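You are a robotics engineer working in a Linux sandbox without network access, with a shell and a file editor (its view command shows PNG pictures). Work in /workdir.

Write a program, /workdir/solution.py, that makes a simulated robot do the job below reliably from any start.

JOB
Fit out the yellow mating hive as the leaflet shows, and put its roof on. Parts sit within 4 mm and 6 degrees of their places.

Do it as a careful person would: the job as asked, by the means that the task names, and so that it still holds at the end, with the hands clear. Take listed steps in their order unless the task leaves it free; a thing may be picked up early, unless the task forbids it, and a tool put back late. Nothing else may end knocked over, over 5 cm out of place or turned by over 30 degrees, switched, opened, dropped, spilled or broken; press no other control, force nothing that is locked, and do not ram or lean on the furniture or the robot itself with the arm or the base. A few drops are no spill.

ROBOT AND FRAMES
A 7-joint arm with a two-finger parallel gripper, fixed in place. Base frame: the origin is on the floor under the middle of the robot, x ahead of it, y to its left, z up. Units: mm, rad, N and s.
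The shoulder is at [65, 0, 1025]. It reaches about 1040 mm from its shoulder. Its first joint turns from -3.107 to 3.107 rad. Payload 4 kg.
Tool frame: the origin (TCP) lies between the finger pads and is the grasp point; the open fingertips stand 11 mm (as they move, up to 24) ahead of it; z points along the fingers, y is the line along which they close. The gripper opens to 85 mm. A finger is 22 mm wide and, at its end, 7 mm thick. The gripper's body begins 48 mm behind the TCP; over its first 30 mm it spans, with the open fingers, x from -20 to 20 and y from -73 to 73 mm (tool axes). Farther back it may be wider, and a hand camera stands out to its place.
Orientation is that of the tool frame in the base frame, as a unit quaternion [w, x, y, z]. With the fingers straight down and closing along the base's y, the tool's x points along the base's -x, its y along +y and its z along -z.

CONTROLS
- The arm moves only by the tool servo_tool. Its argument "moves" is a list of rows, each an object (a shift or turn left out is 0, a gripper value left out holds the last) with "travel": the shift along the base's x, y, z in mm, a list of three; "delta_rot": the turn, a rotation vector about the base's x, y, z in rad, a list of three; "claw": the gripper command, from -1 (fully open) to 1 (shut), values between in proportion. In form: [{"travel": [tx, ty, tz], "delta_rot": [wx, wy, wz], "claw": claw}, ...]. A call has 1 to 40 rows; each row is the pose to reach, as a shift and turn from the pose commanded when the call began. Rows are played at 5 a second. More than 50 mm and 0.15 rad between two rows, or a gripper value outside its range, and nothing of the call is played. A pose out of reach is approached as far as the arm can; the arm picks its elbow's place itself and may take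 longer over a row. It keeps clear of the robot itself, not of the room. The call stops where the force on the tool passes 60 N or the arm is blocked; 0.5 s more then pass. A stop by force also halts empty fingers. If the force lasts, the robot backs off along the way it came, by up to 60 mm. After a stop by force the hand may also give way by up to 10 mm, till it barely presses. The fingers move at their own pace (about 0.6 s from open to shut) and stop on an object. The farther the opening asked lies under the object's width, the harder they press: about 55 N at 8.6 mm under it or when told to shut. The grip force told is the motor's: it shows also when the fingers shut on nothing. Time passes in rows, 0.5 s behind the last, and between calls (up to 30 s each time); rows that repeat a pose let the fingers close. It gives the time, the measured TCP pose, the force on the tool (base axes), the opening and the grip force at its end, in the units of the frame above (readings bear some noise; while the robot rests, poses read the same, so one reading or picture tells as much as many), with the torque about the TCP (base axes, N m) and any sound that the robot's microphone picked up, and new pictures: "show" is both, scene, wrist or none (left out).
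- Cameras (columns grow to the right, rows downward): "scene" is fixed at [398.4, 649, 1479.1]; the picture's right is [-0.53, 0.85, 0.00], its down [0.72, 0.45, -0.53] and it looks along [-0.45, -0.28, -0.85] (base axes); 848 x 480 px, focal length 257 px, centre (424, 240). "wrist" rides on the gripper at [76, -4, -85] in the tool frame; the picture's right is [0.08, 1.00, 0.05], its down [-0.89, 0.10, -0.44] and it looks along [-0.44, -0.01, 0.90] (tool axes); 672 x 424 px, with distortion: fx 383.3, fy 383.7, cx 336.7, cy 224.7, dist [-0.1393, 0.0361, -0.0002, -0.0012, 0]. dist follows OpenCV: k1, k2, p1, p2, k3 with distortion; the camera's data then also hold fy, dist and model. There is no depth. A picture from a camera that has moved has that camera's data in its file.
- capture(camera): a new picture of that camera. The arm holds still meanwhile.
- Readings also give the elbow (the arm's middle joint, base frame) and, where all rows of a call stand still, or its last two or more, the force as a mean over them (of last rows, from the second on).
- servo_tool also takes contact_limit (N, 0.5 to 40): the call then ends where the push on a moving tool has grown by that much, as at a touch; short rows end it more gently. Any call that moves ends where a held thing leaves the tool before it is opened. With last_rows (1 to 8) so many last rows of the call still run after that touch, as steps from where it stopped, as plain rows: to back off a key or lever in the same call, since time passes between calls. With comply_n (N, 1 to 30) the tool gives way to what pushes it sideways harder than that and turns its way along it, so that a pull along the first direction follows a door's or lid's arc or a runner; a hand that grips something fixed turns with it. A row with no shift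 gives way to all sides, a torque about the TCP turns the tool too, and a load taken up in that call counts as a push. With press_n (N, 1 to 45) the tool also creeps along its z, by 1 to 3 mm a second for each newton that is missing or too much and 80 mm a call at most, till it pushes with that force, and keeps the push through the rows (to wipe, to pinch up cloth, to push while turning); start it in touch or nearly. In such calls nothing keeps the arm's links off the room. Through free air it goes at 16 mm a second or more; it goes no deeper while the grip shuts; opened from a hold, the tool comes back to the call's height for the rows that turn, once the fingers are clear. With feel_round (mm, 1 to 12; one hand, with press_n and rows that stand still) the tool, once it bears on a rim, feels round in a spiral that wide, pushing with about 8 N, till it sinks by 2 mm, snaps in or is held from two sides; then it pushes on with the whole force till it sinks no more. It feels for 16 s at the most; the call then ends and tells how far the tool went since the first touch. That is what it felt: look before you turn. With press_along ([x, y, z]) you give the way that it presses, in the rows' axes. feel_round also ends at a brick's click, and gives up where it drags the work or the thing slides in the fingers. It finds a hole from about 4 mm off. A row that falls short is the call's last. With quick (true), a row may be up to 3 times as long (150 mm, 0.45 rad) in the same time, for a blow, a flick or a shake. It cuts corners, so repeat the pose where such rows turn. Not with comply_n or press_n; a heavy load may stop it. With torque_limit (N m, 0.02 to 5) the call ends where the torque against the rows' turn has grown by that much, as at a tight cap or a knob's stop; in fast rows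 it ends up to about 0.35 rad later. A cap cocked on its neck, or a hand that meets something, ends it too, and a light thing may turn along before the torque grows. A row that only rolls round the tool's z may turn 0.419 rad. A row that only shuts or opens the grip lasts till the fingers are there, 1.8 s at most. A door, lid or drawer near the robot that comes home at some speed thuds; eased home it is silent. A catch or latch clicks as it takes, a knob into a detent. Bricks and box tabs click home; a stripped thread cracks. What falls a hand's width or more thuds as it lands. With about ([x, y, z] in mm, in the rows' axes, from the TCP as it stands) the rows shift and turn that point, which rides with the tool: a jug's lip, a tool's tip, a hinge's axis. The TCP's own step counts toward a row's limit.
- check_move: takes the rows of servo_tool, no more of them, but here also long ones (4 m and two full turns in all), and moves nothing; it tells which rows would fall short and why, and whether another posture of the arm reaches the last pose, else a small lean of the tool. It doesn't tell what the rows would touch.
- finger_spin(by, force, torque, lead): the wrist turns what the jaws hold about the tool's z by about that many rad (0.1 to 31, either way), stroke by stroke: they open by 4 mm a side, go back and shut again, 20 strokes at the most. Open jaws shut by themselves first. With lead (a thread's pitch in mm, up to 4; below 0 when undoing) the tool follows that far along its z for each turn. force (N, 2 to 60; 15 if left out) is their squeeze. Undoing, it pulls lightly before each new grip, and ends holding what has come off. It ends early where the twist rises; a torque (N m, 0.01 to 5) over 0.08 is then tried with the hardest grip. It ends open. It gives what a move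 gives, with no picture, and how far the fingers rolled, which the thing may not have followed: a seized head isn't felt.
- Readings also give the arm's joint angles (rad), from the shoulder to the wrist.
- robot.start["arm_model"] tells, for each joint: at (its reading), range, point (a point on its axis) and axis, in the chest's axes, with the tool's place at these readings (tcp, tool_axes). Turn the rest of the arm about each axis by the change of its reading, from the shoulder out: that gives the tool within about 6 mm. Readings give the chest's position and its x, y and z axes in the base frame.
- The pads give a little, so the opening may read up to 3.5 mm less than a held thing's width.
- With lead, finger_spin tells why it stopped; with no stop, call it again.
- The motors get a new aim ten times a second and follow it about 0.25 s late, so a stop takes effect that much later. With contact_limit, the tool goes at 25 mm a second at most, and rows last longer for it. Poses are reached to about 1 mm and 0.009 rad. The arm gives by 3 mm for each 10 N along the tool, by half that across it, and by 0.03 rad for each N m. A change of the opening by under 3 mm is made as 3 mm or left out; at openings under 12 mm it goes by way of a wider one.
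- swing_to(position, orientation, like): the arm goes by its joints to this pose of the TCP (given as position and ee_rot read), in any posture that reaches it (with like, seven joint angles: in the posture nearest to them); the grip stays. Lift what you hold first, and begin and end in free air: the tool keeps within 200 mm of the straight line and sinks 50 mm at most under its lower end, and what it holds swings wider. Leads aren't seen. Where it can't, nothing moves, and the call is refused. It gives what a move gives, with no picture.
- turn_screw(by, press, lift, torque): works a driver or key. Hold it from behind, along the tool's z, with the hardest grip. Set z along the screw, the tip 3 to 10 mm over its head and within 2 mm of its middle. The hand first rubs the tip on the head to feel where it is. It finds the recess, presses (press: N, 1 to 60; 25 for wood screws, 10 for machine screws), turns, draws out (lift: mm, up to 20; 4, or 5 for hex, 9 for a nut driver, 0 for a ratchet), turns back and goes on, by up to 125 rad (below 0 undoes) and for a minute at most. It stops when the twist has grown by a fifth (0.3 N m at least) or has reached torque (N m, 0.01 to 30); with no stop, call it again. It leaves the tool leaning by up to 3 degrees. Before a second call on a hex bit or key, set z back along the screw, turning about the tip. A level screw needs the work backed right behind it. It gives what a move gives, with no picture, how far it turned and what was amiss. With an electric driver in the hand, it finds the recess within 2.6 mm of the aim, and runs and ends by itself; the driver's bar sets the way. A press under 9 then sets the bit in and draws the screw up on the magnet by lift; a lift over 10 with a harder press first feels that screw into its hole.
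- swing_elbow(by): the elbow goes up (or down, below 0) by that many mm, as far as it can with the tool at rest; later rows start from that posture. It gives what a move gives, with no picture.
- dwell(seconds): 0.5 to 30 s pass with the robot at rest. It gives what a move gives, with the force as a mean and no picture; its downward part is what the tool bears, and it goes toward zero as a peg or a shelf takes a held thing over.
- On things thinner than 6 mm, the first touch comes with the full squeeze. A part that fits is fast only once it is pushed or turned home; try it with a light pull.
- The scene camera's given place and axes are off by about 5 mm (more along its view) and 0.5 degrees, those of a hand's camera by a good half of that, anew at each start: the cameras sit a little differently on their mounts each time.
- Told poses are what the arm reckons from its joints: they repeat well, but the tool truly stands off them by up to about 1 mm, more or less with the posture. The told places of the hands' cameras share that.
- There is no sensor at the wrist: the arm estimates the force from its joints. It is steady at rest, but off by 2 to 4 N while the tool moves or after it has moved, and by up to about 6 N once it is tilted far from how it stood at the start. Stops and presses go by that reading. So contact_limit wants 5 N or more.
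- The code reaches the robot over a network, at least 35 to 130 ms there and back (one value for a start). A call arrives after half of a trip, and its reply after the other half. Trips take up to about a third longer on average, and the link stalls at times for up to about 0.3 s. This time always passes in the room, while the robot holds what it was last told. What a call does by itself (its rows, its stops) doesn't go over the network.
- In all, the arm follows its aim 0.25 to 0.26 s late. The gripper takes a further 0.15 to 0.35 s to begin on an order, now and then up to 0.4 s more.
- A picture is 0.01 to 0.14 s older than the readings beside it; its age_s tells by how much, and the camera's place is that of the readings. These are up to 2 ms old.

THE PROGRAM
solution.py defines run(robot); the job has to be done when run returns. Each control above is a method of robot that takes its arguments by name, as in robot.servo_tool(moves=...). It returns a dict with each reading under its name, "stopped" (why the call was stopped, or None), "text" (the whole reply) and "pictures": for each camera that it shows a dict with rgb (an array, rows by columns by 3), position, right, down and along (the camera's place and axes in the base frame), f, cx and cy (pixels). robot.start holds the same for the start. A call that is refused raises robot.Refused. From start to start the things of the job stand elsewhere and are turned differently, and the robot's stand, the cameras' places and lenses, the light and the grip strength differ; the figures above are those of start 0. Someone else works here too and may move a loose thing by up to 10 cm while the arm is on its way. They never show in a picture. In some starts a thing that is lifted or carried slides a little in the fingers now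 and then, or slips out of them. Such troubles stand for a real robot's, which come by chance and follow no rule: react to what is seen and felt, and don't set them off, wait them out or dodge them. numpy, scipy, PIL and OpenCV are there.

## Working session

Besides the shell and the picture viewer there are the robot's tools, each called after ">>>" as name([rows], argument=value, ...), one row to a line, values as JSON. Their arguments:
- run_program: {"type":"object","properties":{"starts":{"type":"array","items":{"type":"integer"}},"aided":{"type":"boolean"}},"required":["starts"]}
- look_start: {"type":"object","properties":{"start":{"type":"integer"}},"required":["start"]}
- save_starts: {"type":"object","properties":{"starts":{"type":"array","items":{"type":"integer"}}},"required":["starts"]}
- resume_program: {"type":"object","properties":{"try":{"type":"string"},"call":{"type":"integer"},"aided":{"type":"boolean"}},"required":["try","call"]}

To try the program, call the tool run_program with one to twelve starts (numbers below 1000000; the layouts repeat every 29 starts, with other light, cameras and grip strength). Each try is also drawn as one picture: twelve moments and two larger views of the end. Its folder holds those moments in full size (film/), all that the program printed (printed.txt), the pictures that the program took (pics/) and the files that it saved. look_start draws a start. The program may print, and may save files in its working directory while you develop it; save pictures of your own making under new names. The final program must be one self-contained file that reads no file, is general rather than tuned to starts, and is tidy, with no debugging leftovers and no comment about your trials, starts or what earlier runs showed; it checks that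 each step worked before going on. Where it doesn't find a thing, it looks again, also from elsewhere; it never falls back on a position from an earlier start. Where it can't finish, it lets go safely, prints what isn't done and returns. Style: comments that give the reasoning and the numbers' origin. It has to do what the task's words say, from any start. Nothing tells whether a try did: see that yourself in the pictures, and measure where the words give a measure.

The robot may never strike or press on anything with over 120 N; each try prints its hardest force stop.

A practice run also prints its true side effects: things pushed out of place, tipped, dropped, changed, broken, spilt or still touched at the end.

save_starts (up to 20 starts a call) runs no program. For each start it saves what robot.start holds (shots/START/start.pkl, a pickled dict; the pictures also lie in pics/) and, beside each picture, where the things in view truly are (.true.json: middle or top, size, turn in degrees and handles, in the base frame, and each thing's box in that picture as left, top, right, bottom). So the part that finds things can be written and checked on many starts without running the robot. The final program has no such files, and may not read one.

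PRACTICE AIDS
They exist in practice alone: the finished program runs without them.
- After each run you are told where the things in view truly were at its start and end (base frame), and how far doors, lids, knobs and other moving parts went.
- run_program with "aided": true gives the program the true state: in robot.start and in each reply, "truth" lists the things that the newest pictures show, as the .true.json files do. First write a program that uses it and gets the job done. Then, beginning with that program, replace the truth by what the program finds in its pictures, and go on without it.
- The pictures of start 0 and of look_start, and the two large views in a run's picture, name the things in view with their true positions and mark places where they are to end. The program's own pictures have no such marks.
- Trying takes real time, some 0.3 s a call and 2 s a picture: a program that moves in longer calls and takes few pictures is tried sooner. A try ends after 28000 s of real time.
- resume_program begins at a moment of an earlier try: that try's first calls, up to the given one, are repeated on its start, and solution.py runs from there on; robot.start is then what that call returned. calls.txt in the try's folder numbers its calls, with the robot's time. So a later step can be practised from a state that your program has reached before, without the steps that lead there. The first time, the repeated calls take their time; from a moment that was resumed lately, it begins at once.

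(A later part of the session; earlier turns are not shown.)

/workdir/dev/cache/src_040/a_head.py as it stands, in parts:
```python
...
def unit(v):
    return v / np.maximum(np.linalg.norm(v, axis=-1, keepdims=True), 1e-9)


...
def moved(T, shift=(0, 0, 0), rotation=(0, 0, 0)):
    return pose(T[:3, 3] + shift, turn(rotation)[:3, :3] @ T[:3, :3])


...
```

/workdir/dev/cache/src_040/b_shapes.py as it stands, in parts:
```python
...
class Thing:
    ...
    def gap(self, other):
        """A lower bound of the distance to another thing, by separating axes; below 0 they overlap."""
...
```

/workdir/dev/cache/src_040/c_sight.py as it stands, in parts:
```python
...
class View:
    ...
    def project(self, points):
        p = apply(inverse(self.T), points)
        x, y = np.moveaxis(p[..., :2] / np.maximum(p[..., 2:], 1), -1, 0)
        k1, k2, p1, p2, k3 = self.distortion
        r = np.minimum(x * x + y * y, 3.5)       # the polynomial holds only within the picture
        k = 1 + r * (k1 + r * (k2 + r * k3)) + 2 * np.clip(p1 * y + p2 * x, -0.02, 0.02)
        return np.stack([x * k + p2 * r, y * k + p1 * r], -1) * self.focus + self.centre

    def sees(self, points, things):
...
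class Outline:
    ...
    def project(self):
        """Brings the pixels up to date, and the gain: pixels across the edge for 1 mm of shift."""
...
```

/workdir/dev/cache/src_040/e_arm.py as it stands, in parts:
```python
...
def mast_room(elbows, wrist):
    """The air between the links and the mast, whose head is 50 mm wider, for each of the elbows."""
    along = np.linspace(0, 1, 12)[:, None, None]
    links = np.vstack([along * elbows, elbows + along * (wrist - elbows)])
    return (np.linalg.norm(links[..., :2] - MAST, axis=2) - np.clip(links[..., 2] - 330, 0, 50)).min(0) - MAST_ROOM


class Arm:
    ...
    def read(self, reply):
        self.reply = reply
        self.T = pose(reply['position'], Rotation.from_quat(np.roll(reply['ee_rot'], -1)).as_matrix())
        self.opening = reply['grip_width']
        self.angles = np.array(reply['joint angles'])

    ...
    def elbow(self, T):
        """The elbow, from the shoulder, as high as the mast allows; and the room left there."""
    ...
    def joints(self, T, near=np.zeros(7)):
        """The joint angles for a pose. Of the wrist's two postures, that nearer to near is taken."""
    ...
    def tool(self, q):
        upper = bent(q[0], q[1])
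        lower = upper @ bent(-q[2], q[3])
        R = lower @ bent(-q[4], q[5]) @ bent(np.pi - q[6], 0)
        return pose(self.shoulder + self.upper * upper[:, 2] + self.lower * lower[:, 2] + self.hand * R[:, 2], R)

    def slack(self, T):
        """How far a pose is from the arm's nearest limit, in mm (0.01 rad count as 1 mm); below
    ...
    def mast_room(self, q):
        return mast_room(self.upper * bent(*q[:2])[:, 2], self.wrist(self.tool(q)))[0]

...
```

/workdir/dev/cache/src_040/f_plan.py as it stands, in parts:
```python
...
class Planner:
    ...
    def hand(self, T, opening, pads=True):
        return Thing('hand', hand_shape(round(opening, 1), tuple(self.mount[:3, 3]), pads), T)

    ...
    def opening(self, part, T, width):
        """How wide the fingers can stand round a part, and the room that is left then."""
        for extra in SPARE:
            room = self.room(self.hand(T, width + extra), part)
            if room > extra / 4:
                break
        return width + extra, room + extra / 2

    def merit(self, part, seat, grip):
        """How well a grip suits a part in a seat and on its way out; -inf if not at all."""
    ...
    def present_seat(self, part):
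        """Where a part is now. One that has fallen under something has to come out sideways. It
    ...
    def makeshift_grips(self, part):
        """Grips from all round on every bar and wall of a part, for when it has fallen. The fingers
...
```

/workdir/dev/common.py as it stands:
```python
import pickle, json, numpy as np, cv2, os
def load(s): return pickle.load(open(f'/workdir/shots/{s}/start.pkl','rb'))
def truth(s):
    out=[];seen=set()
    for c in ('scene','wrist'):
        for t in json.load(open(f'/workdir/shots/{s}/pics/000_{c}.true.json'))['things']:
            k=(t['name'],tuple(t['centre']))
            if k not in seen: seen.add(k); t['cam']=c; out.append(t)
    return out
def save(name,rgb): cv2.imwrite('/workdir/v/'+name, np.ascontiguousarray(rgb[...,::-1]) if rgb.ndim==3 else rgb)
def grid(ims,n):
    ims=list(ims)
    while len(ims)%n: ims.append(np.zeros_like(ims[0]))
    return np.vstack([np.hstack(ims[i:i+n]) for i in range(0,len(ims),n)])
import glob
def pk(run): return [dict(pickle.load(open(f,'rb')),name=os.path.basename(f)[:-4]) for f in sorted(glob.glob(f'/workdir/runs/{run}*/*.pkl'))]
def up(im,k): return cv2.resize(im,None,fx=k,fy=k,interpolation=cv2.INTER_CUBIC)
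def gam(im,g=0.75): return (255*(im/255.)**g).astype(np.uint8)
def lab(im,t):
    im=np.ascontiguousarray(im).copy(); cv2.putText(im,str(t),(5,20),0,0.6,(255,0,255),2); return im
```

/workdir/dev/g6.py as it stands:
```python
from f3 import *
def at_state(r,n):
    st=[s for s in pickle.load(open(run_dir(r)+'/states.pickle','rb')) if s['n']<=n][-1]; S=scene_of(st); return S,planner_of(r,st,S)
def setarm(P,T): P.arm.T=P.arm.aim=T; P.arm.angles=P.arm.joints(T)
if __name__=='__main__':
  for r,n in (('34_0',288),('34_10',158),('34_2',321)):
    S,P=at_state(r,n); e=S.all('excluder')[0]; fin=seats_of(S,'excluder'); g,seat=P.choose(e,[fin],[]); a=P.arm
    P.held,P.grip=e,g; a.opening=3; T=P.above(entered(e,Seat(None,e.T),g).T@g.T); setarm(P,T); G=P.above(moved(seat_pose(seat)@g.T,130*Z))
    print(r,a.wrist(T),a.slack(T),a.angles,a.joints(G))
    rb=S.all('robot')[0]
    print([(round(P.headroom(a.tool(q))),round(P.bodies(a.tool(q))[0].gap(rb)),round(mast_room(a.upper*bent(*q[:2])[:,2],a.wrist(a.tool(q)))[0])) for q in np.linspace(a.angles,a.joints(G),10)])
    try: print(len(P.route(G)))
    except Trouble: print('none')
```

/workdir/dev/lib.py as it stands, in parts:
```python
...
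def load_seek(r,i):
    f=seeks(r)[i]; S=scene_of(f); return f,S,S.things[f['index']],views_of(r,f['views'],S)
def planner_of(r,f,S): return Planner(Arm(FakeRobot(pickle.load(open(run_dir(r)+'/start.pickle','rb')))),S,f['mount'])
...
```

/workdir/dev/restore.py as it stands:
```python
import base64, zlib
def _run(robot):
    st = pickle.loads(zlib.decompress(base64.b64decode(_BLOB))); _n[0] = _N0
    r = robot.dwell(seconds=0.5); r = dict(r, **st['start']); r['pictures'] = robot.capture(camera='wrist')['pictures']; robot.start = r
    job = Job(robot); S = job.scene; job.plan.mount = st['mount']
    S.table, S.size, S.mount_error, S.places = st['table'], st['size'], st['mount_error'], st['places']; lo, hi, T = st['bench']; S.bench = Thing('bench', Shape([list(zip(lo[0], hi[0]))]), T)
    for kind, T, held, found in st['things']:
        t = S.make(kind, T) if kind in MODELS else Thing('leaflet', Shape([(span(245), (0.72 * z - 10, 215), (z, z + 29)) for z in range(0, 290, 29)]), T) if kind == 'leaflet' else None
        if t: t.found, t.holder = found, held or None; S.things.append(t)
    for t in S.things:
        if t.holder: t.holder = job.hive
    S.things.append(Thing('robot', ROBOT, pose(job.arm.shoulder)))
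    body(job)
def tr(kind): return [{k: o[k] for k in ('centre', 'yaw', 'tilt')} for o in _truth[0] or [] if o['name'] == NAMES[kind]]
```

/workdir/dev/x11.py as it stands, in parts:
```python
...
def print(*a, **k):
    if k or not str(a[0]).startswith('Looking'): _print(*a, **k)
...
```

```bash
cd /workdir/dev; ./lg.sh 041
```

```text
== 1 |ex >h DROP !!SLIP!! hunt0(.13 o104 T88 e0 T88) hunt1(.14 o0 T88 e0 T88) DRAG <#81  10: the force on the tool passed its limit at 60 N (the read> hunt2(.20 o3 T90 e2 T90) DRAG hunt3(.23 o4 T91 e2 T90) DRAG hunt4(.19 o5 T89 e2 T90) DRAG hunt5(.21 o3 T90 e2 T90) >h(-6+42)S 4 |fe >h DROP !!SLIP!! hunt6(.13 o24 T91 e1 T91 roof) >N(35+48) -0 >h 1 |fr >h 6 |fr >h -1 |fr >h DROP !!SLIP!! hunt7(.02 o48 T141 e2 T142) hunt8(.04 o0 T141 e1 T142) >N(-11+31) -2 >N(39+22) -0 >h -1 |sl >b 0 >h DROP !!SLIP!! hunt9(.18 o118 T90 e1 T90) hunt10(.19 o0 T90 e1 T90) !!no grip on the slide is in reach!! !!no grip on the slide is in reach!! hunt11(.19 o0 T90 e1 T90) !!no grip on the slide is in reach!! !!no grip on the slide is in reach!! !!no grip on the slide is in reach!! !!no grip on the slide is in reach!! hunt12(.19 o0 T90 e1 T90) !!no grip on the slide is in reach!! !!no grip on the slide is in reach!! !!no grip on the slide is in reach!! !!FAILED slide!! |cr >h DROP !!SLIP!! hunt13( o62 T0 e1 T0) >h -0 |ro >h DROP !!SLIP!! hunt14(.08 o130 T168 e1 T168) hunt15(.11 o0 T167 e1 T168 stand) >N(47+4) !!the fingers shut to 11.8 mm on the roof!! >N(43+8) !!the fingers shut to 11.8 mm on the roof!! hunt16(.10 o1 T168 e1 T168 stand) >N(36+14) !!the fingers shut to 11.8 mm on the roof!! >N(36+44) !!the fingers shut to 11.8 mm on the roof!! >N(47+-1) !!the fingers shut to 11.8 mm on the roof!! >N(49+27) !!the fingers shut to 11.8 mm on the roof!! hunt17(.12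 o1 T169 e2 T170) >N(65+9) !!the fingers shut to 11.8 mm on the roof!! >N(65+9) !!the fingers shut to 11.8 mm on the roof!! >N(59+32) !!the fingers shut to 11.8 mm on the roof!! !!FAILED roof!! END real 2923 cpu 710 calls 1132
== 111 |ex >h DROP !!SLIP!! hunt0(.10 o68 T55 e1 T55) update(frame False 0.52 moved 0) >h 1 |fe >h DROP !!SLIP!! hunt1(.16 o90 T90 e0 T90 frame block) >N 0 >h 0 |fr >h 5 |fr >h DROP !!SLIP!! hunt2(.11 o104 T83 e0 T82) hunt3(.14 o1 T83 e1 T82) >h -0 |fr >h(55+-38) 0 |sl >N DROP !!SLIP!! hunt4(.13 o62 T75 e2 T76) !!no grip on the slide is in reach!! !!no grip on the slide is in reach!! hunt5(.16 o0 T75 e1 T76) !!no grip on the slide is in reach!! !!no grip on the slide is in reach!! !!no grip on the slide is in reach!! !!no grip on the slide is in reach!! hunt6(.17 o0 T75 e1 T76) !!no grip on the slide is in reach!! !!no grip on the slide is in reach!! !!no grip on the slide is in reach!! !!FAILED slide!! |cr >h DROP !!SLIP!! hunt7( o5 T0 e1 T0) >h -1 |ro >h DROP !!SLIP!! hunt8(.17 o21 T0 e1 T0) >h -1 END real 1648 cpu 319 calls 686
== 12 |ex >h DROP !!SLIP!! hunt0(.19 o34 T81 e1 T80) DRAG <#70  14: the force on the tool passed its limit at 60 N (the read> hunt1(.22 o14 T90 e1 T90) DRAG hunt2(.21 o4 T91 e1 T90) DRAG hunt3(.24 o7 T91 e1 T90 frame) DRAG hunt4(.22 o3 T90 e1 T90 frame) >h(-40+-4) -0 |fe >h DROP !!SLIP!! hunt5(.18 o8 T0 e1 T0) >h 0 |fr >h DROP !!SLIP!! hunt6(.09 o54 T82 e1 T82) >h 4 |fr >N(22+58) 0 >h -0 |fr >h -0 |sl >b DROP !!SLIP!! hunt7(.15 o130 T75 e1 T76) hunt8(.19 o0 T75 e1 T76) >b 0 >h(92+44) 1 |cr >h DROP !!SLIP!! hunt9( o40 T9 e1 T9) >h 0 |ro >h DROP !!SLIP!! hunt10(.16 o34 T0 e1 T0) >h -1 END real 1781 cpu 347 calls 681
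== 15 |ex >h DROP !!SLIP!! hunt0(.28 o67 T91 e1 T90) DRAG >N 1 DRAG hunt1(.22 o3 T89 e2 T90) DRAG <#118  33: blocked (hand on something outside)> hunt2(.24 o1 T90 e1 T90) DRAG hunt3(.24 o5 T90 e1 T90) >h(5+81) hold(-1,0,-3|-0) 19 |fe >h !!SLIP!! !!SLIP!! hunt4(.21 o21 T0 e1 T0) >h !!SLIP!! hunt5(.19 o4 T0 e1 T0) >h DROP !!SLIP!! hunt6(.21 o128 T0 e1 T0 crown board frame frame) hunt7(.21 o0 T0 e1 T0 crown board frame frame frame) hunt8(.23 o0 T0 e1 T0) >h 0 |fr >h DROP !!SLIP!! hunt9(.13 o39 T84 e1 T84) >h(37+60) 4 |fr >h -1 |fr >h -1 |sl >b DROP !!SLIP!! hunt10(.19 o94 T75 e1 T76) hunt11(.20 o0 T75 e1 T76) >b 1 >h -0 |cr >h DROP !!SLIP!! hunt12( o38 T10 e1 T10) >h 3 3 2 3 6 2 3 3 2 |ro >h DROP !!SLIP!! hunt13(.14 o59 T44 e1 T43) >h -1 END real 2081 cpu 425 calls 795
== 17 |ex >h DROP !!SLIP!! hunt0(.10 o52 T90 e0 T90) update(frame False 0.59 moved 0) DRAG hunt1(.19 o109 T84 e1 T84 frame) hunt2(.18 o0 T83 e0 T84 frame) DRAG hunt3(.20 o6 T90 e1 T90) DRAG hunt4(.19 o5 T90 e2 T90) DRAG <#154 out of reach, approached as far as the arm can: row 11 (row 11: the arm wou> <#155 out of reach, approached as far as the arm can: row 7 (row 7: the arm would> <#156 out of reach, approached as far as the arm can: row 4 (row 4: the arm would> !!the arm fell short of its aim!! <#157 out of reach, approached as far as the arm can: row 3 (row 3: the arm would> !!the arm fell short of its aim!! <#158 out of reach, approached as far as the arm can: row 2 (row 2: the arm would> !!the arm fell short of its aim!! <#159 out of reach, approached as far as the arm can: row 2 (row 2: the arm would> !!the arm fell short of its aim!! <#160 out of reach, approached as far as the arm can: row 2 (row 2: the arm would> !!the arm fell short of its aim!! <#161 out of reach, approached as far as the arm can: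 row 2 (row 2: the arm would> !!the arm fell short of its aim!! <#162 out of reach, approached as far as the arm can: row 2 (row 2: the arm would> !!the arm fell short of its aim!! <#163 out of reach, approached as far as the arm can: row 2 (row 2: the arm would> !!the arm fell short of its aim!! <#164 out of reach, approached as far as the arm can: row 2 (row 2: the arm would> !!the arm fell short of its aim!! !!FAILED excluder!! |fe <#165 out of reach, approached as far as the arm can: row 2 (row 2: the arm would> !!the arm fell short of its aim!! <#166 out of reach, approached as far as the arm can: row 2 (row 2: the arm would> !!the arm fell short of its aim!! <#167 out of reach, approached as far as the arm can: row 2 (row 2: the arm would> !!the arm fell short of its aim!! <#168 out of reach, approached as far as the arm can: row 2 (row 2: the arm would> !!the arm fell short of its aim!! <#169 out of reach, approached as far as the arm can: row 2 (row 2: the arm would> !!the arm fell short of its aim!! <#170 out of reach, approached as far as the arm can: row 2 (row 2: the arm would> !!the arm fell short of its aim!! <#171 out of reach, approached as far as the arm can: row 2 (row 2: the arm would> !!the arm fell short of its aim!! <#172 out of reach, approached as far as the arm can: row 2 (row 2: the arm would> !!the arm fell short of its aim!! <#173 out of reach, approached as far as the arm can: row 2 (row 2: the arm would> !!the arm fell short of its aim!! <#174 out of reach, approached as far as the arm can: row 2 (row 2: the arm would> !!the arm fell short of its aim!! !!FAILED feeder!! |fr <#175 out of reach, approached as far as the arm can: row 2 (row 2: the arm would> !!the arm fell short of its aim!! <#176 out of reach, approached as far as the arm can: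 row 2 (row 2: the arm would> !!the arm fell short of its aim!! <#177 out of reach, approached as far as the arm can: row 2 (row 2: the arm would> !!the arm fell short of its aim!! <#178 out of reach, approached as far as the arm can: row 2 (row 2: the arm would> !!the arm fell short of its aim!! <#179 out of reach, approached as far as the arm can: row 2 (row 2: the arm would> !!the arm fell short of its aim!! <#180 out of reach, approached as far as the arm can: row 2 (row 2: the arm would> !!the arm fell short of its aim!! <#181 out of reach, approached as far as the arm can: row 2 (row 2: the arm would> !!the arm fell short of its aim!! <#182 out of reach, approached as far as the arm can: row 2 (row 2: the arm would> !!the arm fell short of its aim!! <#183 out of reach, approached as far as the arm can: row 2 (row 2: the arm would> !!the arm fell short of its aim!! <#184 out of reach, approached as far as the arm can: row 2 (row 2: the arm would> !!the arm fell short of its aim!! !!FAILED frame!! |fr <#185 out of reach, approached as far as the arm can: row 2 (row 2: the arm would> !!the arm fell short of its aim!! <#186 out of reach, approached as far as the arm can: row 2 (row 2: the arm would> !!the arm fell short of its aim!! <#187 out of reach, approached as far as the arm can: row 2 (row 2: the arm would> !!the arm fell short of its aim!! <#188 out of reach, approached as far as the arm can: row 2 (row 2: the arm would> !!the arm fell short of its aim!! <#189 out of reach, approached as far as the arm can: row 2 (row 2: the arm would> !!the arm fell short of its aim!! <#190 out of reach, approached as far as the arm can: row 2 (row 2: the arm would> !!the arm fell short of its aim!! <#191 out of reach, approached as far as the arm can: row 2 (row 2: the arm would>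 !!the arm fell short of its aim!! <#192 out of reach, approached as far as the arm can: row 2 (row 2: the arm would> !!the arm fell short of its aim!! <#193 out of reach, approached as far as the arm can: row 2 (row 2: the arm would> !!the arm fell short of its aim!! <#194 out of reach, approached as far as the arm can: row 2 (row 2: the arm would> !!the arm fell short of its aim!! !!FAILED frame!! |fr <#195 out of reach, approached as far as the arm can: row 2 (row 2: the arm would> !!the arm fell short of its aim!! <#196 out of reach, approached as far as the arm can: row 2 (row 2: the arm would> !!the arm fell short of its aim!! <#197 out of reach, approached as far as the arm can: row 2 (row 2: the arm would> !!the arm fell short of its aim!! <#198 out of reach, approached as far as the arm can: row 2 (row 2: the arm would> !!the arm fell short of its aim!! <#199 out of reach, approached as far as the arm can: row 2 (row 2: the arm would> !!the arm fell short of its aim!! <#200 out of reach, approached as far as the arm can: row 2 (row 2: the arm would> !!the arm fell short of its aim!! <#201 out of reach, approached as far as the arm can: row 2 (row 2: the arm would> !!the arm fell short of its aim!! <#202 out of reach, approached as far as the arm can: row 2 (row 2: the arm would> !!the arm fell short of its aim!! <#203 out of reach, approached as far as the arm can: row 2 (row 2: the arm would> !!the arm fell short of its aim!! <#204 out of reach, approached as far as the arm can: row 2 (row 2: the arm would> !!the arm fell short of its aim!! !!FAILED frame!! |sl <#205 out of reach, approached as far as the arm can: row 2 (row 2: the arm would> !!the arm fell short of its aim!! <#206 out of reach, approached as far as the arm can: row 2 (row 2: the arm would> !!the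 arm fell short of its aim!! <#207 out of reach, approached as far as the arm can: row 2 (row 2: the arm would> !!the arm fell short of its aim!! <#208 out of reach, approached as far as the arm can: row 2 (row 2: the arm would> !!the arm fell short of its aim!! <#209 out of reach, approached as far as the arm can: row 2 (row 2: the arm would> !!the arm fell short of its aim!! <#210 out of reach, approached as far as the arm can: row 2 (row 2: the arm would> !!the arm fell short of its aim!! <#211 out of reach, approached as far as the arm can: row 2 (row 2: the arm would> !!the arm fell short of its aim!! <#212 out of reach, approached as far as the arm can: row 2 (row 2: the arm would> !!the arm fell short of its aim!! <#213 out of reach, approached as far as the arm can: row 2 (row 2: the arm would> !!the arm fell short of its aim!! <#214 out of reach, approached as far as the arm can: row 2 (row 2: the arm would> !!the arm fell short of its aim!! !!FAILED slide!! |cr <#215 out of reach, approached as far as the arm can: row 2 (row 2: the arm would> !!the arm fell short of its aim!! <#216 out of reach, approached as far as the arm can: row 2 (row 2: the arm would> !!the arm fell short of its aim!! <#217 out of reach, approached as far as the arm can: row 2 (row 2: the arm would> !!the arm fell short of its aim!! <#218 out of reach, approached as far as the arm can: row 2 (row 2: the arm would> !!the arm fell short of its aim!! <#219 out of reach, approached as far as the arm can: row 2 (row 2: the arm would> !!the arm fell short of its aim!! <#220 out of reach, approached as far as the arm can: row 2 (row 2: the arm would> !!the arm fell short of its aim!! <#221 out of reach, approached as far as the arm can: row 2 (row 2: the arm would> !!the arm fell short of its aim!!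 <#222 out of reach, approached as far as the arm can: row 2 (row 2: the arm would> !!the arm fell short of its aim!! <#223 out of reach, approached as far as the arm can: row 2 (row 2: the arm would> !!the arm fell short of its aim!! <#224 out of reach, approached as far as the arm can: row 2 (row 2: the arm would> !!the arm fell short of its aim!! !!FAILED crown board!! |ro <#225 out of reach, approached as far as the arm can: row 2 (row 2: the arm would> !!the arm fell short of its aim!! <#226 out of reach, approached as far as the arm can: row 2 (row 2: the arm would> !!the arm fell short of its aim!! <#227 out of reach, approached as far as the arm can: row 2 (row 2: the arm would> !!the arm fell short of its aim!! <#228 out of reach, approached as far as the arm can: row 2 (row 2: the arm would> !!the arm fell short of its aim!! <#229 out of reach, approached as far as the arm can: row 2 (row 2: the arm would> !!the arm fell short of its aim!! <#230 out of reach, approached as far as the arm can: row 2 (row 2: the arm would> !!the arm fell short of its aim!! <#231 out of reach, approached as far as the arm can: row 2 (row 2: the arm would> !!the arm fell short of its aim!! <#232 out of reach, approached as far as the arm can: row 2 (row 2: the arm would> !!the arm fell short of its aim!! <#233 out of reach, approached as far as the arm can: row 2 (row 2: the arm would> !!the arm fell short of its aim!! <#234 out of reach, approached as far as the arm can: row 2 (row 2: the arm would> !!the arm fell short of its aim!! !!FAILED roof!! <#235 out of reach, approached as far as the arm can: row 2 (row 2: the arm would> !!the arm fell short of its aim!! END real 764 cpu 184 calls 235
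== 3 |ex >h DROP !!SLIP!! hunt0(.08 o44 T86 e1 T85) DRAG !!SLIP!! DRAG hunt1(.16 o2 T87 e1 T86 frame frame stand) DRAG hunt2(.22 o4 T91 e1 T90 frame) DRAG hunt3(.26 o6 T90 e1 T90 frame) DRAG hunt4(.22 o4 T91 e1 T90 frame) >h(-6+57) -0 |fe >h DROP !!SLIP!! hunt5(.18 o36 T0 e1 T0) >h 0 |fr >h DROP !!SLIP!! hunt6(.11 o39 T85 e0 T86) >N(37+34) 0 >h 5 |fr >h -0 |fr >h -1 |sl >b DROP !!SLIP!! hunt7(.24 o44 T75 e1 T76) >N 1 >b hold(-0,-0,-3|7) 0 >h hold(-2,-0,-0|4) hold(1,0,-0|-4) 35 35 32 1 >h 0 |cr >h DROP !!SLIP!! hunt8( o2 T0 e0 T0) >h -0 |ro >h DROP !!SLIP!! hunt9(.17 o9 T0 e1 T0) >h !!SLIP!! hunt10(.17 o3 T0 e1 T0 stand) >h !!SLIP!! hunt11(.17 o2 T0 e1 T0 stand) hunt12(.17 o0 T0 e1 T0 stand) >h hold(1,-0,-5|0) -1 END real 2254 cpu 461 calls 884
== 5 |ex >h DROP !!SLIP!! hunt0(.19 o181 T90 e1 T90) hunt1(.23 o0 T90 e1 T90) DRAG hunt2(.22 o3 T89 e0 T90) DRAG <#104  23: blocked (hand on something outside)> hunt3(.20 o1 T90 e1 T90 frame) DRAG hunt4(.20 o4 T90 e1 T90 frame) >h -0 |fe >h DROP !!SLIP!! hunt5(.15 o73 T0 e1 T0) >h 0 |fr >h DROP !!SLIP!! <#279heard: thud, thud, thud> hunt6(.00 o0 T0 e83 T0) hunt7(.00 < truncated 15990 characters >rm would> !!the arm fell short of its aim!! <#1214 out of reach, approached as far as the arm can: row 2 (row 2: the arm would> !!the arm fell short of its aim!! <#1215 out of reach, approached as far as the arm can: row 2 (row 2: the arm would> !!the arm fell short of its aim!! <#1216 out of reach, approached as far as the arm can: row 2 (row 2: the arm would> !!the arm fell short of its aim!! <#1217 out of reach, approached as far as the arm can: row 2 (row 2: the arm would> !!the arm fell short of its aim!! <#1218 out of reach, approached as far as the arm can: row 2 (row 2: the arm would> !!the arm fell short of its aim!! !!FAILED slide!!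 |cr <#1219 out of reach, approached as far as the arm can: row 2 (row 2: the arm would> !!the arm fell short of its aim!! <#1220 out of reach, approached as far as the arm can: row 2 (row 2: the arm would> !!the arm fell short of its aim!! <#1221 out of reach, approached as far as the arm can: row 2 (row 2: the arm would> !!the arm fell short of its aim!! <#1222 out of reach, approached as far as the arm can: row 2 (row 2: the arm would> !!the arm fell short of its aim!! <#1223 out of reach, approached as far as the arm can: row 2 (row 2: the arm would> !!the arm fell short of its aim!! <#1224 out of reach, approached as far as the arm can: row 2 (row 2: the arm would> !!the arm fell short of its aim!! <#1225 out of reach, approached as far as the arm can: row 2 (row 2: the arm would> !!the arm fell short of its aim!! <#1226 out of reach, approached as far as the arm can: row 2 (row 2: the arm would> !!the arm fell short of its aim!! <#1227 out of reach, approached as far as the arm can: row 2 (row 2: the arm would> !!the arm fell short of its aim!! <#1228 out of reach, approached as far as the arm can: row 2 (row 2: the arm would> !!the arm fell short of its aim!! !!FAILED crown board!! |ro <#1229 out of reach, approached as far as the arm can: row 2 (row 2: the arm would> !!the arm fell short of its aim!! <#1230 out of reach, approached as far as the arm can: row 2 (row 2: the arm would> !!the arm fell short of its aim!! <#1231 out of reach, approached as far as the arm can: row 2 (row 2: the arm would> !!the arm fell short of its aim!! <#1232 out of reach, approached as far as the arm can: row 2 (row 2: the arm would> !!the arm fell short of its aim!! <#1233 out of reach, approached as far as the arm can: row 2 (row 2: the arm would> !!the arm fell short of its aim!!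 <#1234 out of reach, approached as far as the arm can: row 2 (row 2: the arm would> !!the arm fell short of its aim!! <#1235 out of reach, approached as far as the arm can: row 2 (row 2: the arm would> !!the arm fell short of its aim!! <#1236 out of reach, approached as far as the arm can: row 2 (row 2: the arm would> !!the arm fell short of its aim!! <#1237 out of reach, approached as far as the arm can: row 2 (row 2: the arm would> !!the arm fell short of its aim!! <#1238 out of reach, approached as far as the arm can: row 2 (row 2: the arm would> !!the arm fell short of its aim!! !!FAILED roof!! <#1239 out of reach, approached as far as the arm can: row 2 (row 2: the arm would> !!the arm fell short of its aim!! END real 3182 cpu 861 calls 1239
== 8 |ex >h DROP !!SLIP!! hunt0(.00 o0 T4 e46 T19) hunt1(.00 o0 T4 e132 T19) hunt2(.09 o119 T19 e1 T19) hunt3(.06 o0 T19 e1 T19) >h -0 |fe >h DROP !!SLIP!! <#146heard: thud, thud> hunt4(.00 o0 T7 e761 T90 crown board) hunt5(.02 o339 T3 e760 T90 crown board) hunt6(.00 o0 T3 e760 T90 crown board block) hunt7(.00 o0 T7 e761 T90 crown board frame block) hunt8(.00 o0 T7 e761 T90 crown board frame block) hunt9(.00 o0 T7 e761 T90 crown board frame block) update(crown board True 0.85 moved 120; feeder False 0.17 moved 0) hunt10(.00 o0 T7 e761 T90) hunt11(.00 o0 T7 e761 T90) hunt12(.00 o0 T7 e761 T90) hunt13(.00 o0 T7 e761 T90 block) hunt14(.00 o0 T7 e761 T90 block) hunt15(.00 o0 T7 e761 T90 frame block) !!fit13 feeder r.inspect 0.20(156) 0.20(153) ERR 70.0,-172.5,760.9/12.1!! !!fit15 feeder r.inspect 0.11(182) 0.20(154) ERR 69.4,-172.5,760.9/12.1!! !!the feeder was not found!! update(feeder False 0.19 moved 0) hunt16(.00 o0 T7 e761 T90) hunt17(.00 o0 T7 e761 T90) hunt18(.00 o0 T7 e761 T90) hunt19(.00 o0 T7 e761 T90 block) hunt20(.00 o0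 T7 e761 T90 block) hunt21(.00 o0 T7 e761 T90 block) !!fit16 feeder r.inspect 0.22(188) 0.20(138) ERR -54.7,-56.9,760.9/12.3!! !!fit17 feeder r.inspect 0.18(184) 0.14(173) ERR -55.1,-57.5,760.9/12.2!! !!the feeder was not found!! update(feeder False 0.24 moved 0) hunt22(.00 o0 T7 e761 T90) hunt23(.00 o0 T7 e761 T90) hunt24(.00 o0 T7 e761 T90) hunt25(.00 o0 T7 e761 T90) hunt26(.00 o0 T7 e761 T90) hunt27(.00 o0 T7 e761 T90) hunt28(.00 o0 T7 e761 T90) hunt29(.00 o0 T7 e761 T90) hunt30(.00 o0 T7 e761 T90) hunt31(.00 o0 T7 e761 T90) hunt32(.00 o0 T7 e761 T90 roof) hunt33(.00 o0 T7 e761 T90 roof) !!fit18 feeder r.inspect 0.04(236) 0.06(244) ERR -369.1,61.7,761.0/12.2!! !!fit19 feeder r.inspect 0.04(222) 0.07(252) ERR -369.6,61.9,760.9/12.2!! !!the feeder was not found!! update(feeder False 0.06 moved 0) hunt34(.00 o0 T7 e761 T90) hunt35(.00 o0 T7 e761 T90) hunt36(.00 o0 T7 e761 T90) hunt37(.00 o0 T7 e761 T90) hunt38(.00 o0 T7 e761 T90) hunt39(.00 o0 T7 e761 T90) !!fit20 feeder r.inspect 0.02(236) 0.10(252) ERR -539.8,61.7,760.9/12.3!! !!fit21 feeder r.inspect 0.03(222) 0.09(252) ERR -539.5,61.1,760.9/12.2!! !!the feeder was not found!! update(feeder False 0.04 moved 0) hunt40(.00 o0 T7 e761 T90) hunt41(.00 o0 T7 e761 T90) hunt42(.00 o0 T7 e761 T90) hunt43(.00 o0 T7 e761 T90) hunt44(.00 o0 T7 e761 T90) hunt45(.00 o0 T7 e761 T90) !!fit22 feeder r.inspect 0.02(235) 0.03(244) ERR -705.2,21.7,760.9/12.2!! !!fit23 feeder r.inspect 0.03(238) 0.07(246) ERR -705.1,21.3,760.8/12.2!! !!the feeder was not found!! update(feeder False 0.02 moved 0) hunt46(.00 o0 T7 e761 T90) hunt47(.00 o0 T7 e786 T90) <#724 out of reach, approached as far as the arm can: row 1 (row 1: the arm would> !!the arm fell short of its aim!! <#733 out of reach, approached as far as the arm can: row 1 (row 1: the arm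 would> !!the arm fell short of its aim!! hunt48(.00 o0 T7 e854 T90) hunt49(.00 o0 T7 e761 T90) hunt50(.00 o0 T7 e761 T90) <#763 out of reach, approached as far as the arm can: row 2 (row 2: the arm would> !!the arm fell short of its aim!! hunt51(.00 o0 T7 e761 T90) <#775 out of reach, approached as far as the arm can: row 2 (row 2: the arm would> !!the arm fell short of its aim!! update(feeder False 0.02 moved 0) <#797 out of reach, approached as far as the arm can: row 9 (row 9: the arm would> !!the arm fell short of its aim!! <#799 out of reach, approached as far as the arm can: row 3 (row 3: the arm would> !!the arm fell short of its aim!! hunt52(.00 o0 T7 e858 T90) <#808 out of reach, approached as far as the arm can: row 3 (row 3: the arm would> !!the arm fell short of its aim!! hunt53(.00 o0 T7 e968 T90) <#820 out of reach, approached as far as the arm can: row 4 (row 4: the arm would> !!the arm fell short of its aim!! <#828 out of reach, approached as far as the arm can: row 1 (row 1: the arm would> !!the arm fell short of its aim!! !!the arm has no free way there!! hunt54(.00 o0 T7 e986 T90) hunt55(.00 o0 T7 e761 T90) hunt56(.00 o0 T7 e761 T90) <#865 out of reach, approached as far as the arm can: row 1 (row 1: the arm would> !!the arm fell short of its aim!! hunt57(.00 o0 T7 e939 T90) <#874 out of reach, approached as far as the arm can: row 1 (row 1: the arm would> !!the arm fell short of its aim!! <#877 out of reach, approached as far as the arm can: row 1 (row 1: the arm would> !!the arm fell short of its aim!! <#883 out of reach, approached as far as the arm can: row 2 (row 2: the arm would> !!the arm fell short of its aim!! hunt58(.00 o0 T7 e990 T90) <#886 out of reach, approached as far as the arm can: row 1 (row 1: the arm would> !!the arm fell short of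 its aim!! !!the arm has no free way there!! <#893 out of reach, approached as far as the arm can: row 3 (row 3: the arm would> !!the arm fell short of its aim!! hunt59(.03 o174 T82 e1214 T90) !!the arm has no free way there!! !!the arm has no free way there!! !!the arm has no free way there!! !!the arm has no free way there!! <#904 out of reach, approached as far as the arm can: row 3 (row 3: the arm would> !!the arm fell short of its aim!! !!the arm has no free way there!! hunt60(.00 o0 T7 e840 T90) <#917 out of reach, approached as far as the arm can: row 3 (row 3: the arm would> !!the arm fell short of its aim!! <#919 out of reach, approached as far as the arm can: row 5 (row 5: the arm would> !!the arm fell short of its aim!! hunt61(.02 o303 T37 e1086 T90) <#924 out of reach, approached as far as the arm can: row 4 (row 4: the arm would> !!the arm fell short of its aim!! <#926 out of reach, approached as far as the arm can: row 5 (row 5: the arm would> !!the arm fell short of its aim!! <#928 out of reach, approached as far as the arm can: row 5 (row 5: the arm would> !!the arm fell short of its aim!! <#930 out of reach, approached as far as the arm can: row 6 (row 6: the arm would> !!the arm fell short of its aim!! <#932 out of reach, approached as far as the arm can: row 8 (row 8: the arm would> !!the arm fell short of its aim!! update(feeder False 0.00 moved 0) <#949 out of reach, approached as far as the arm can: row 4 (row 4: the arm would> !!the arm fell short of its aim!! <#951 out of reach, approached as far as the arm can: row 5 (row 5: the arm would> !!the arm fell short of its aim!! <#953 out of reach, approached as far as the arm can: row 5 (row 5: the arm would> !!the arm fell short of its aim!! <#955 out of reach, approached as far as the arm can: row 5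 (row 5: the arm would> !!the arm fell short of its aim!! <#957 out of reach, approached as far as the arm can: row 6 (row 6: the arm would> !!the arm fell short of its aim!! <#959 out of reach, approached as far as the arm can: row 6 (row 6: the arm would> !!the arm fell short of its aim!! <#961 out of reach, approached as far as the arm can: row 4 (row 4: the arm would> !!the arm fell short of its aim!! <#963 out of reach, approached as far as the arm can: row 7 (row 7: the arm would> !!the arm fell short of its aim!! <#966 out of reach, approached as far as the arm can: row 2 (row 2: the arm would> !!the arm fell short of its aim!! !!the arm has no free way there!! <#969 out of reach, approached as far as the arm can: row 2 (row 2: the arm would> !!the arm fell short of its aim!! <#971 out of reach, approached as far as the arm can: row 7 (row 7: the arm would> !!the arm fell short of its aim!! <#979 out of reach, approached as far as the arm can: row 2 (row 2: the arm would> !!the arm fell short of its aim!! <#981 out of reach, approached as far as the arm can: row 3 (row 3: the arm would> !!the arm fell short of its aim!! hunt62(.00 o0 T7 e907 T90) <#988 out of reach, approached as far as the arm can: row 2 (row 2: the arm would> !!the arm fell short of its aim!! <#991 out of reach, approached as far as the arm can: row 1 (row 1: the arm would> !!the arm fell short of its aim!! <#994 out of reach, approached as far as the arm can: row 1 (row 1: the arm would> !!the arm fell short of its aim!! hunt63(.00 o0 T7 e990 T90) <#997 out of reach, approached as far as the arm can: row 1 (row 1: the arm would> !!the arm fell short of its aim!! !!the arm has no free way there!! !!the arm has no free way there!! !!the arm has no free way there!! <#999 out of reach, approached as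 far as the arm can: row 5 (row 5: the arm would> <#1000 out of reach, approached as far as the arm can: row 1 (row 1: the arm would> !!the arm fell short of its aim!! update(feeder False 0.00 moved 0) <#1016 out of reach, approached as far as the arm can: row 12 (row 12: the arm wou> !!the arm fell short of its aim!! <#1019 out of reach, approached as far as the arm can: row 1 (row 1: the arm would> !!the arm fell short of its aim!! <#1021 out of reach, approached as far as the arm can: row 8 (row 8: the arm would> !!the arm fell short of its aim!! <#1023 out of reach, approached as far as the arm can: row 6 (row 6: the arm would> !!the arm fell short of its aim!! <#1026 out of reach, approached as far as the arm can: row 1 (row 1: the arm would> !!the arm fell short of its aim!! <#1028 out of reach, approached as far as the arm can: row 7 (row 7: the arm would> !!the arm fell short of its aim!! <#1035 out of reach, approached as far as the arm can: row 3 (row 3: the arm would> !!the arm fell short of its aim!! <#1037 out of reach, approached as far as the arm can: row 5 (row 5: the arm would> !!the arm fell short of its aim!! <#1051 out of reach, approached as far as the arm can: row 1 (row 1: the arm would> !!the arm fell short of its aim!! <#1054 out of reach, approached as far as the arm can: row 7 (row 7: the arm would> <#1055 out of reach, approached as far as the arm can: row 1 (row 1: the arm would> !!the arm fell short of its aim!! hunt64(.00 o0 T7 e1192 T90) <#1070 out of reach, approached as far as the arm can: row 4 (row 4: the arm would> !!the arm fell short of its aim!! <#1073 out of reach, approached as far as the arm can: row 3 (row 3: the arm would> !!the arm fell short of its aim!! <#1076 out of reach, approached as far as the arm can: row 1 (row 1: the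 arm would> !!the arm fell short of its aim!! <#1078 out of reach, approached as far as the arm can: row 5 (row 5: the arm would> !!the arm fell short of its aim!! !!the arm has no free way there!! <#1081 out of reach, approached as far as the arm can: row 1 (row 1: the arm would> !!the arm fell short of its aim!! <#1083 out of reach, approached as far as the arm can: row 5 (row 5: the arm would> !!the arm fell short of its aim!! <#1085 out of reach, approached as far as the arm can: row 6 (row 6: the arm would> !!the arm fell short of its aim!! <#1087 out of reach, approached as far as the arm can: row 5 (row 5: the arm would> !!the arm fell short of its aim!! <#1092 out of reach, approached as far as the arm can: row 4 (row 4: the arm would> !!the arm fell short of its aim!! <#1094 out of reach, approached as far as the arm can: row 4 (row 4: the arm would> <#1095 out of reach, approached as far as the arm can: row 1 (row 1: the arm would> !!the arm fell short of its aim!! <#1097 out of reach, approached as far as the arm can: row 5 (row 5: the arm would> <#1098 out of reach, approached as far as the arm can: row 1 (row 1: the arm would> !!the arm fell short of its aim!! <#1100 out of reach, approached as far as the arm can: row 5 (row 5: the arm would> !!the arm fell short of its aim!! !!FAILED feeder!! |fr >h 4 |fr >h DROP !!SLIP!! hunt65(.09 o76 T81 e1 T82 feeder) >N(41+-18) -1 >h 0 |fr >h 0 |sl >N 0 >b DROP !!SLIP!! hunt66(.17 o56 T76 e1 T76 feeder) >b -0 >h hold(-0,-0,-0|2) hold(0,0,1|-2) 0 |cr >h DROP !!SLIP!! hunt67( o15 T0 e2 T0 feeder) >h -0 |ro >h DROP !!SLIP!! hunt68(.12 o123 T31 e0 T31 feeder) hunt69(.14 o0 T30 e1 T31 hive feeder) >h -1 END real 4134 cpu 1246 calls 1580
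```

```bash
cd /workdir/dev; sed -i 's/^print(\*out)/print(" ".join(out).replace("DROP !!SLIP!!","DROP").replace("out of reach, approached as far as the arm can","OOR")[:1100])/' lg.sh; grep -h -m2 "out of reach" ../runs/041_start17/log.txt | cut -c1-330; grep -B6 -m1 "out of reach" ../runs/041_start5/log.txt | cut -c1-330; grep -h -B3 -A1 "passed its limit\|blocked" ../runs/041_start{1,15}/log.txt | cut -c1-230
```

```text
   #154 t497 play [-51. 857. 773.] e [164.4 101.3  -0.7] [ 9.1 -2.3 -2.2] F [2.6, 0.4, 9.8] w 44.7 out of reach, approached as far as the arm can: row 11 (row 11: the arm would meet the robot's body; short by 5.0 mm and 0.0 rad)
   #155 t499 play [-54. 854. 789.] e [ -2.1  -3.5 -14.2] [-12.1  -0.4   1.3] F [-0.3, -0.2, 1.1] w 44.7 out of reach, approached as far as the arm can: row 7 (row 7: the arm would meet the robot's body; short by 4.0 mm and 0.0 rad)
   #552 t1616 swun [-231.  524.  927.] e [ 0.5  0.1  0.4] [ 0.2 -1.2  4.8] F [1.6, -2.0, 0.9] w 84.7
   #554 t1617 swun [-235.  532.  932.] e [-0.2  0.2 -0.2] [-3.1 -0.8 -1.1] F [1.9, -2.7, 0.2] w 84.7
   #555 t1619 swun [-251.  528.  909.] e [-0.3 -0.5  0.1] [ 0.3  1.   1.2] F [0.1, -1.3, 1.7] w 84.7
   #556 t1620 swun [-264.  518.  897.] e [-0.1  0.3 -0.8] [ 0.1  0.7  3.2] F [1.4, -1.0, 1.2] w 84.7
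   #557 t1622 play [-275.  508.  892.] e [ 0.8  0.9 -0.2] [ 1.6  1.  -5.1] F [0.8, -0.8, 2.0] w 84.7
   #558 t1623 play [-288.  498.  892.] e [ 0.5  0.3 -0.1] [-1.9  1.4 -0.8] F [0.5, -1.4, 0.7] w 84.7
   #559 t1625 play [-298.  490.  883.] e [ 8.6  6.3  7.3] [-36.   24.   80.1] F [0.8, -0.6, 0.3] w 84.7 out of reach, approached as far as the arm can: row 2 (row 2: the arm would meet the robot's body; short by 13.0 mm and 0.087 rad)
   #78 t230 swun [ 428.  507.  893.] e [-0.7  0.1 -0.2] [-0.  -3.4  1.7] F [0.6, 0.3, 0.0] w 44.0
   #79 t235 play [ 428.  507.  792.] e [-0.7 -0.1 -0.5] [-2.  -3.9  1.6] F [0.3, 0.4, -1.4] w 44.0
   #80 t241 play [ 429.  508.  771.] e [-0.3  0.6  7. ] [-0.  -3.4  1.7] F [0.3, 0.4, 1.7] w 44.0 stopped in row 27: TOUCH
   #81 t244 play [ 452.  486.  764.] e [ -61.9 -103.5   -6.8] [  3.4  -0.8 261.9] F [-0.2, -0.5, 1.1] w 44.0 stopped in row 10: the force on the tool passed its limit at 60 N (the readings are from after the stop)
   #82 t246 play [ 452.  487.  794.] e [ 0.   0.3 -0.5] [ 0.  0.  0.] F [-0.6, -0.6, -0.6] w 44.0
--
   #115 t352 swun [ 184.  818.  887.] e [ 0.4 -0.   0.3] [-2.6  0.3  1.3] F [1.5, -0.1, -2.2] w 44.4
   #116 t357 play [ 184.  819.  778.] e [ 0.2  0.4  0.1] [-2.8  0.6  0.1] F [0.3, 0.2, -0.5] w 44.4
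   #117 t363 play [ 184.  819.  758.] e [ 0.1  0.6  8.1] [ 4.8  1.   0.3] F [0.9, -0.1, 0.5] w 44.4 stopped in row 27: TOUCH
   #118 t370 play [  26.  754.  758.] e [40.6 29.1 -0.3] [12.9 -5.2 -2.2] F [1.0, -0.8, 0.7] w 44.4 stopped in row 33: the arm was blocked (hand on something outside)
   #119 t372 play [  25.  754.  788.] e [-0.8  0.8 -0.6] [ 0.6  2.4  2.4] F [1.3, 0.1, -0.2] w 44.4
```

```bash
cd /workdir/dev; export OMP_NUM_THREADS=1; cat > i6.py <<'E'
from lib import *
import sys
ims=[]
for a in sys.argv[1:]:
    r,i=a.split(':'); f,S,t,V=load_seek(r,int(i)); m=np.array(f['truth'][0]['centre']) if len(f['truth'])==1 else t.middle
    v=max(V,key=lambda v:unit(v.T[:3,3]-m)[2]+v.sees(m[None],v.hand+[u for u in S.things if u is not t])[0]); c=v.project(m).astype(int); im=cv2.copyMakeBorder(gam(v.rgb),*[200]*4,0); c=np.clip(c,0,[671,423]); ims.append(lab(im[c[1]:c[1]+400,c[0]:c[0]+400].copy(),a))
save('a.png',grid(ims,min(len(ims),3)))
E
python i6.py 41_1:10 41_111:5 41_1:15
```

```text
(no output)
```

View /workdir/v/a.png

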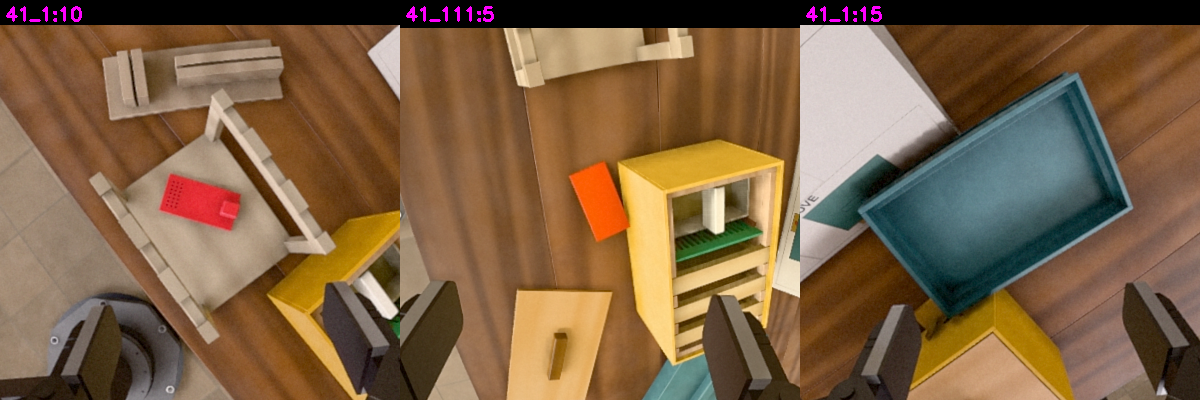

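```bash
cd /workdir/dev; export OMP_NUM_THREADS=1; cat > b2.py <<'E'
def body(job):
    a = job.arm; np.set_printoptions(precision=2)
    def st(tag): print(tag, a.T[:3, 3], 'q', a.angles, 'elbow', a.reply['elbow'] - a.shoulder, 'room %.0f' % a.mast_room(a.angles))
    st('now'); print('planned', a.joints(a.T), a.elbow(a.T), a.slack(a.T))
    for up in (0, 40):
        q = a.joints(moved(a.T, up * Z)); T = a.tool(q)
        try: a.read(job.robot.swing_to(position=T[:3, 3].tolist(), orientation=np.roll(Rotation.from_matrix(T[:3, :3]).as_quat(), 1).tolist(), like=q.tolist())); st('swung')
        except job.robot.Refused as e: print('refused', str(e)[:200])
    for by in (-10, -30, 30):
        a.read(job.robot.swing_elbow(by=by)); st('elbow %d' % by); print([l for l in a.reply['text'].split('\n') if 'elbow' in l][0][:150])
E
python mkres.py 41_17 157 b2.py; cat > i7.py <<'E'
from g6 import *
f,S,t,V=load_seek('41_1',11); P=planner_of('41_1',f,S); t.found=True; here=P.present_seat(t); print(here.depth,here.aside,[(u.kind,u.found) for u in S.things if not u.found])
for g in P.makeshift_grips(t):
    T=t.T@g.T
    if g.width<20 and T[2,2]<-.8: print(round(g.width),g.T[:3,1].round(),T[:3,2],'slack %.0f'%P.arm.slack(T),*['%s %.0f'%(u.kind,P.hand(T,g.width+12,False).gap(u)) for u in S.things if u.kind in('stand','hive')],P.opening(t,T,g.width)[1].round(),P.merit(t,here,g))
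E
python i7.py | head -24
```

```text
state at 148
0 [0. 0. 0.] []
16 [-1.  0.  0.] [-0.    0.01 -1.  ] slack 49 hive 45 stand -27 -25.0 -inf
16 [1. 0. 0.] [-0.    0.01 -1.  ] slack 49 hive 11 stand -27 -25.0 -inf
16 [-1.  0.  0.] [-0.    0.01 -1.  ] slack 49 hive 41 stand -27 -25.0 -inf
16 [1. 0. 0.] [-0.    0.01 -1.  ] slack 49 hive 7 stand -27 -25.0 -inf
16 [-1.  0.  0.] [-0.    0.01 -1.  ] slack 50 hive 36 stand -22 -20.0 -inf
16 [1. 0. 0.] [-0.    0.01 -1.  ] slack 50 hive 2 stand -22 -20.0 -inf
16 [-1.  0.  0.] [ 0.23 -0.09 -0.97] slack 49 hive 69 stand -17 -15.0 -inf
16 [1. 0. 0.] [ 0.23 -0.09 -0.97] slack 49 hive 38 stand -17 -15.0 -inf
16 [-1.  0.  0.] [ 0.23 -0.09 -0.97] slack 48 hive 65 stand -20 -19.0 -inf
16 [1. 0. 0.] [ 0.23 -0.09 -0.97] slack 48 hive 37 stand -20 -19.0 -inf
16 [-1.  0.  0.] [ 0.23 -0.09 -0.97] slack 48 hive 60 stand -22 -21.0 -inf
16 [1. 0. 0.] [ 0.23 -0.09 -0.97] slack 48 hive 35 stand -22 -21.0 -inf
16 [-1.  0.  0.] [ 0.46 -0.19 -0.87] slack 61 hive 85 stand -9 -7.0 -inf
16 [1. 0. 0.] [ 0.46 -0.19 -0.87] slack 57 hive 71 stand -9 -7.0 -inf
16 [-1.  0.  0.] [ 0.46 -0.19 -0.87] slack 61 hive 81 stand -9 -7.0 -inf
16 [1. 0. 0.] [ 0.46 -0.19 -0.87] slack 58 hive 70 stand -9 -7.0 -inf
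16 [-1.  0.  0.] [ 0.46 -0.19 -0.87] slack 61 hive 76 stand -12 -11.0 -inf
16 [1. 0. 0.] [ 0.46 -0.19 -0.87] slack 58 hive 68 stand -12 -11.0 -inf
16 [-1.  0.  0.] [-0.46  0.2  -0.86] slack 45 hive -7 stand -32 -30.0 -inf
16 [1. 0. 0.] [-0.46  0.2  -0.86] slack 89 hive -33 stand -32 -31.0 -inf
16 [-1.  0.  0.] [-0.46  0.2  -0.86] slack 45 hive -12 stand -34 -32.0 -inf
16 [1. 0. 0.] [-0.46  0.2  -0.86] slack 90 hive -30 stand -34 -32.0 -inf
16 [-1.  0.  0.] [-0.46  0.2  -0.86] slack 44 hive -16 stand -37 -36.0 -inf
```

>>> resume_program(try="041_start17", call=157, aided=true)

```text
start 17: the program ran to its end; ended at 526 s after 7 calls; force stops 0; side effects: none; picture: runs/042_start17/film.png
truly, at the start (base frame, mm): hive body middle [280.0, 417.0, 801.0], turned 81.0 degrees; wax frame middle [58.0, 604.0, 808.0], turned 152.0 degrees; wax frame middle [103.0, 580.0, 808.0], turned 152.0 degrees; wax frame middle [148.0, 556.0, 808.0], turned 152.0 degrees; queen excluder middle [5.0, 731.0, 797.0], turned -40.0 degrees; entrance slide middle [-201.0, 574.0, 750.0], turned 48.0 degrees; fondant feeder middle [620.0, 141.0, 789.0], turned 61.0 degrees; crown board middle [455.0, 204.0, 756.0], turned -40.0 degrees; hive roof middle [566.0, 336.0, 771.0], turned 148.0 degrees
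truly, at the end (base frame, mm): hive body middle [280.0, 417.0, 801.0], turned 81.0 degrees; wax frame middle [58.0, 603.0, 808.0], turned 152.0 degrees; wax frame middle [102.0, 579.0, 808.0], turned 152.0 degrees; wax frame middle [149.0, 556.0, 808.0], turned 152.0 degrees; queen excluder middle [-52.0, 858.0, 748.0], turned -128.0 degrees; entrance slide middle [-201.0, 574.0, 750.0], turned 48.0 degrees; fondant feeder middle [620.0, 141.0, 789.0], turned 61.0 degrees; crown board middle [455.0, 204.0, 756.0], turned -40.0 degrees; hive roof middle [566.0, 336.0, 771.0], turned 148.0 degrees; slotted block middle [-20.0, 702.0, 760.0], turned -40.0 degrees; frame stand middle [103.0, 580.0, 795.0], turned -28.0 degrees
now [-53.3 853.6 837.6] q [ 1.9   1.21  0.58  0.71 -0.6   0.73 -3.08] elbow [-121.9   375.02  146.2 ] room -31
planned [ 1.59  1.22 -0.53  0.69  0.8   0.78  2.63] (array([ -6.91, 394.42, 146.46]), np.float64(26.984675880221687)) 22.28051818006655
swung [-53.3 853.6 837.6] q [ 1.6   1.23 -0.5   0.67  0.77  0.78  2.64] elbow [ -6.   395.12 144.2 ] room 25
swung [-53.6 853.  877.3] q [ 1.6   1.19 -0.53  0.63  0.75  0.85  2.68] elbow [ -7.   388.92 160.1 ] room 24
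elbow -10 [-53.2 853.6 877.9] q [ 1.58  1.21 -0.65  0.62  0.88  0.88  2.65] elbow [   3.1   392.02  153.2 ] room 28
elbow: [63.0, 392.0, 1178.0]
elbow -30 [-52.9 853.4 877. ] q [ 1.52  1.28 -0.98  0.62  1.24  0.98  2.57] elbow [  27.3   400.02  126.1 ] room 39
elbow: [87.2, 400.0, 1150.9]
elbow 30 [-53.4 853.5 877.6] q [ 1.57  1.22 -0.69  0.62  0.93  0.89  2.63] elbow [   7.3   393.02  150.2 ] room 30
elbow: [67.2, 393.0, 1175.0]
```

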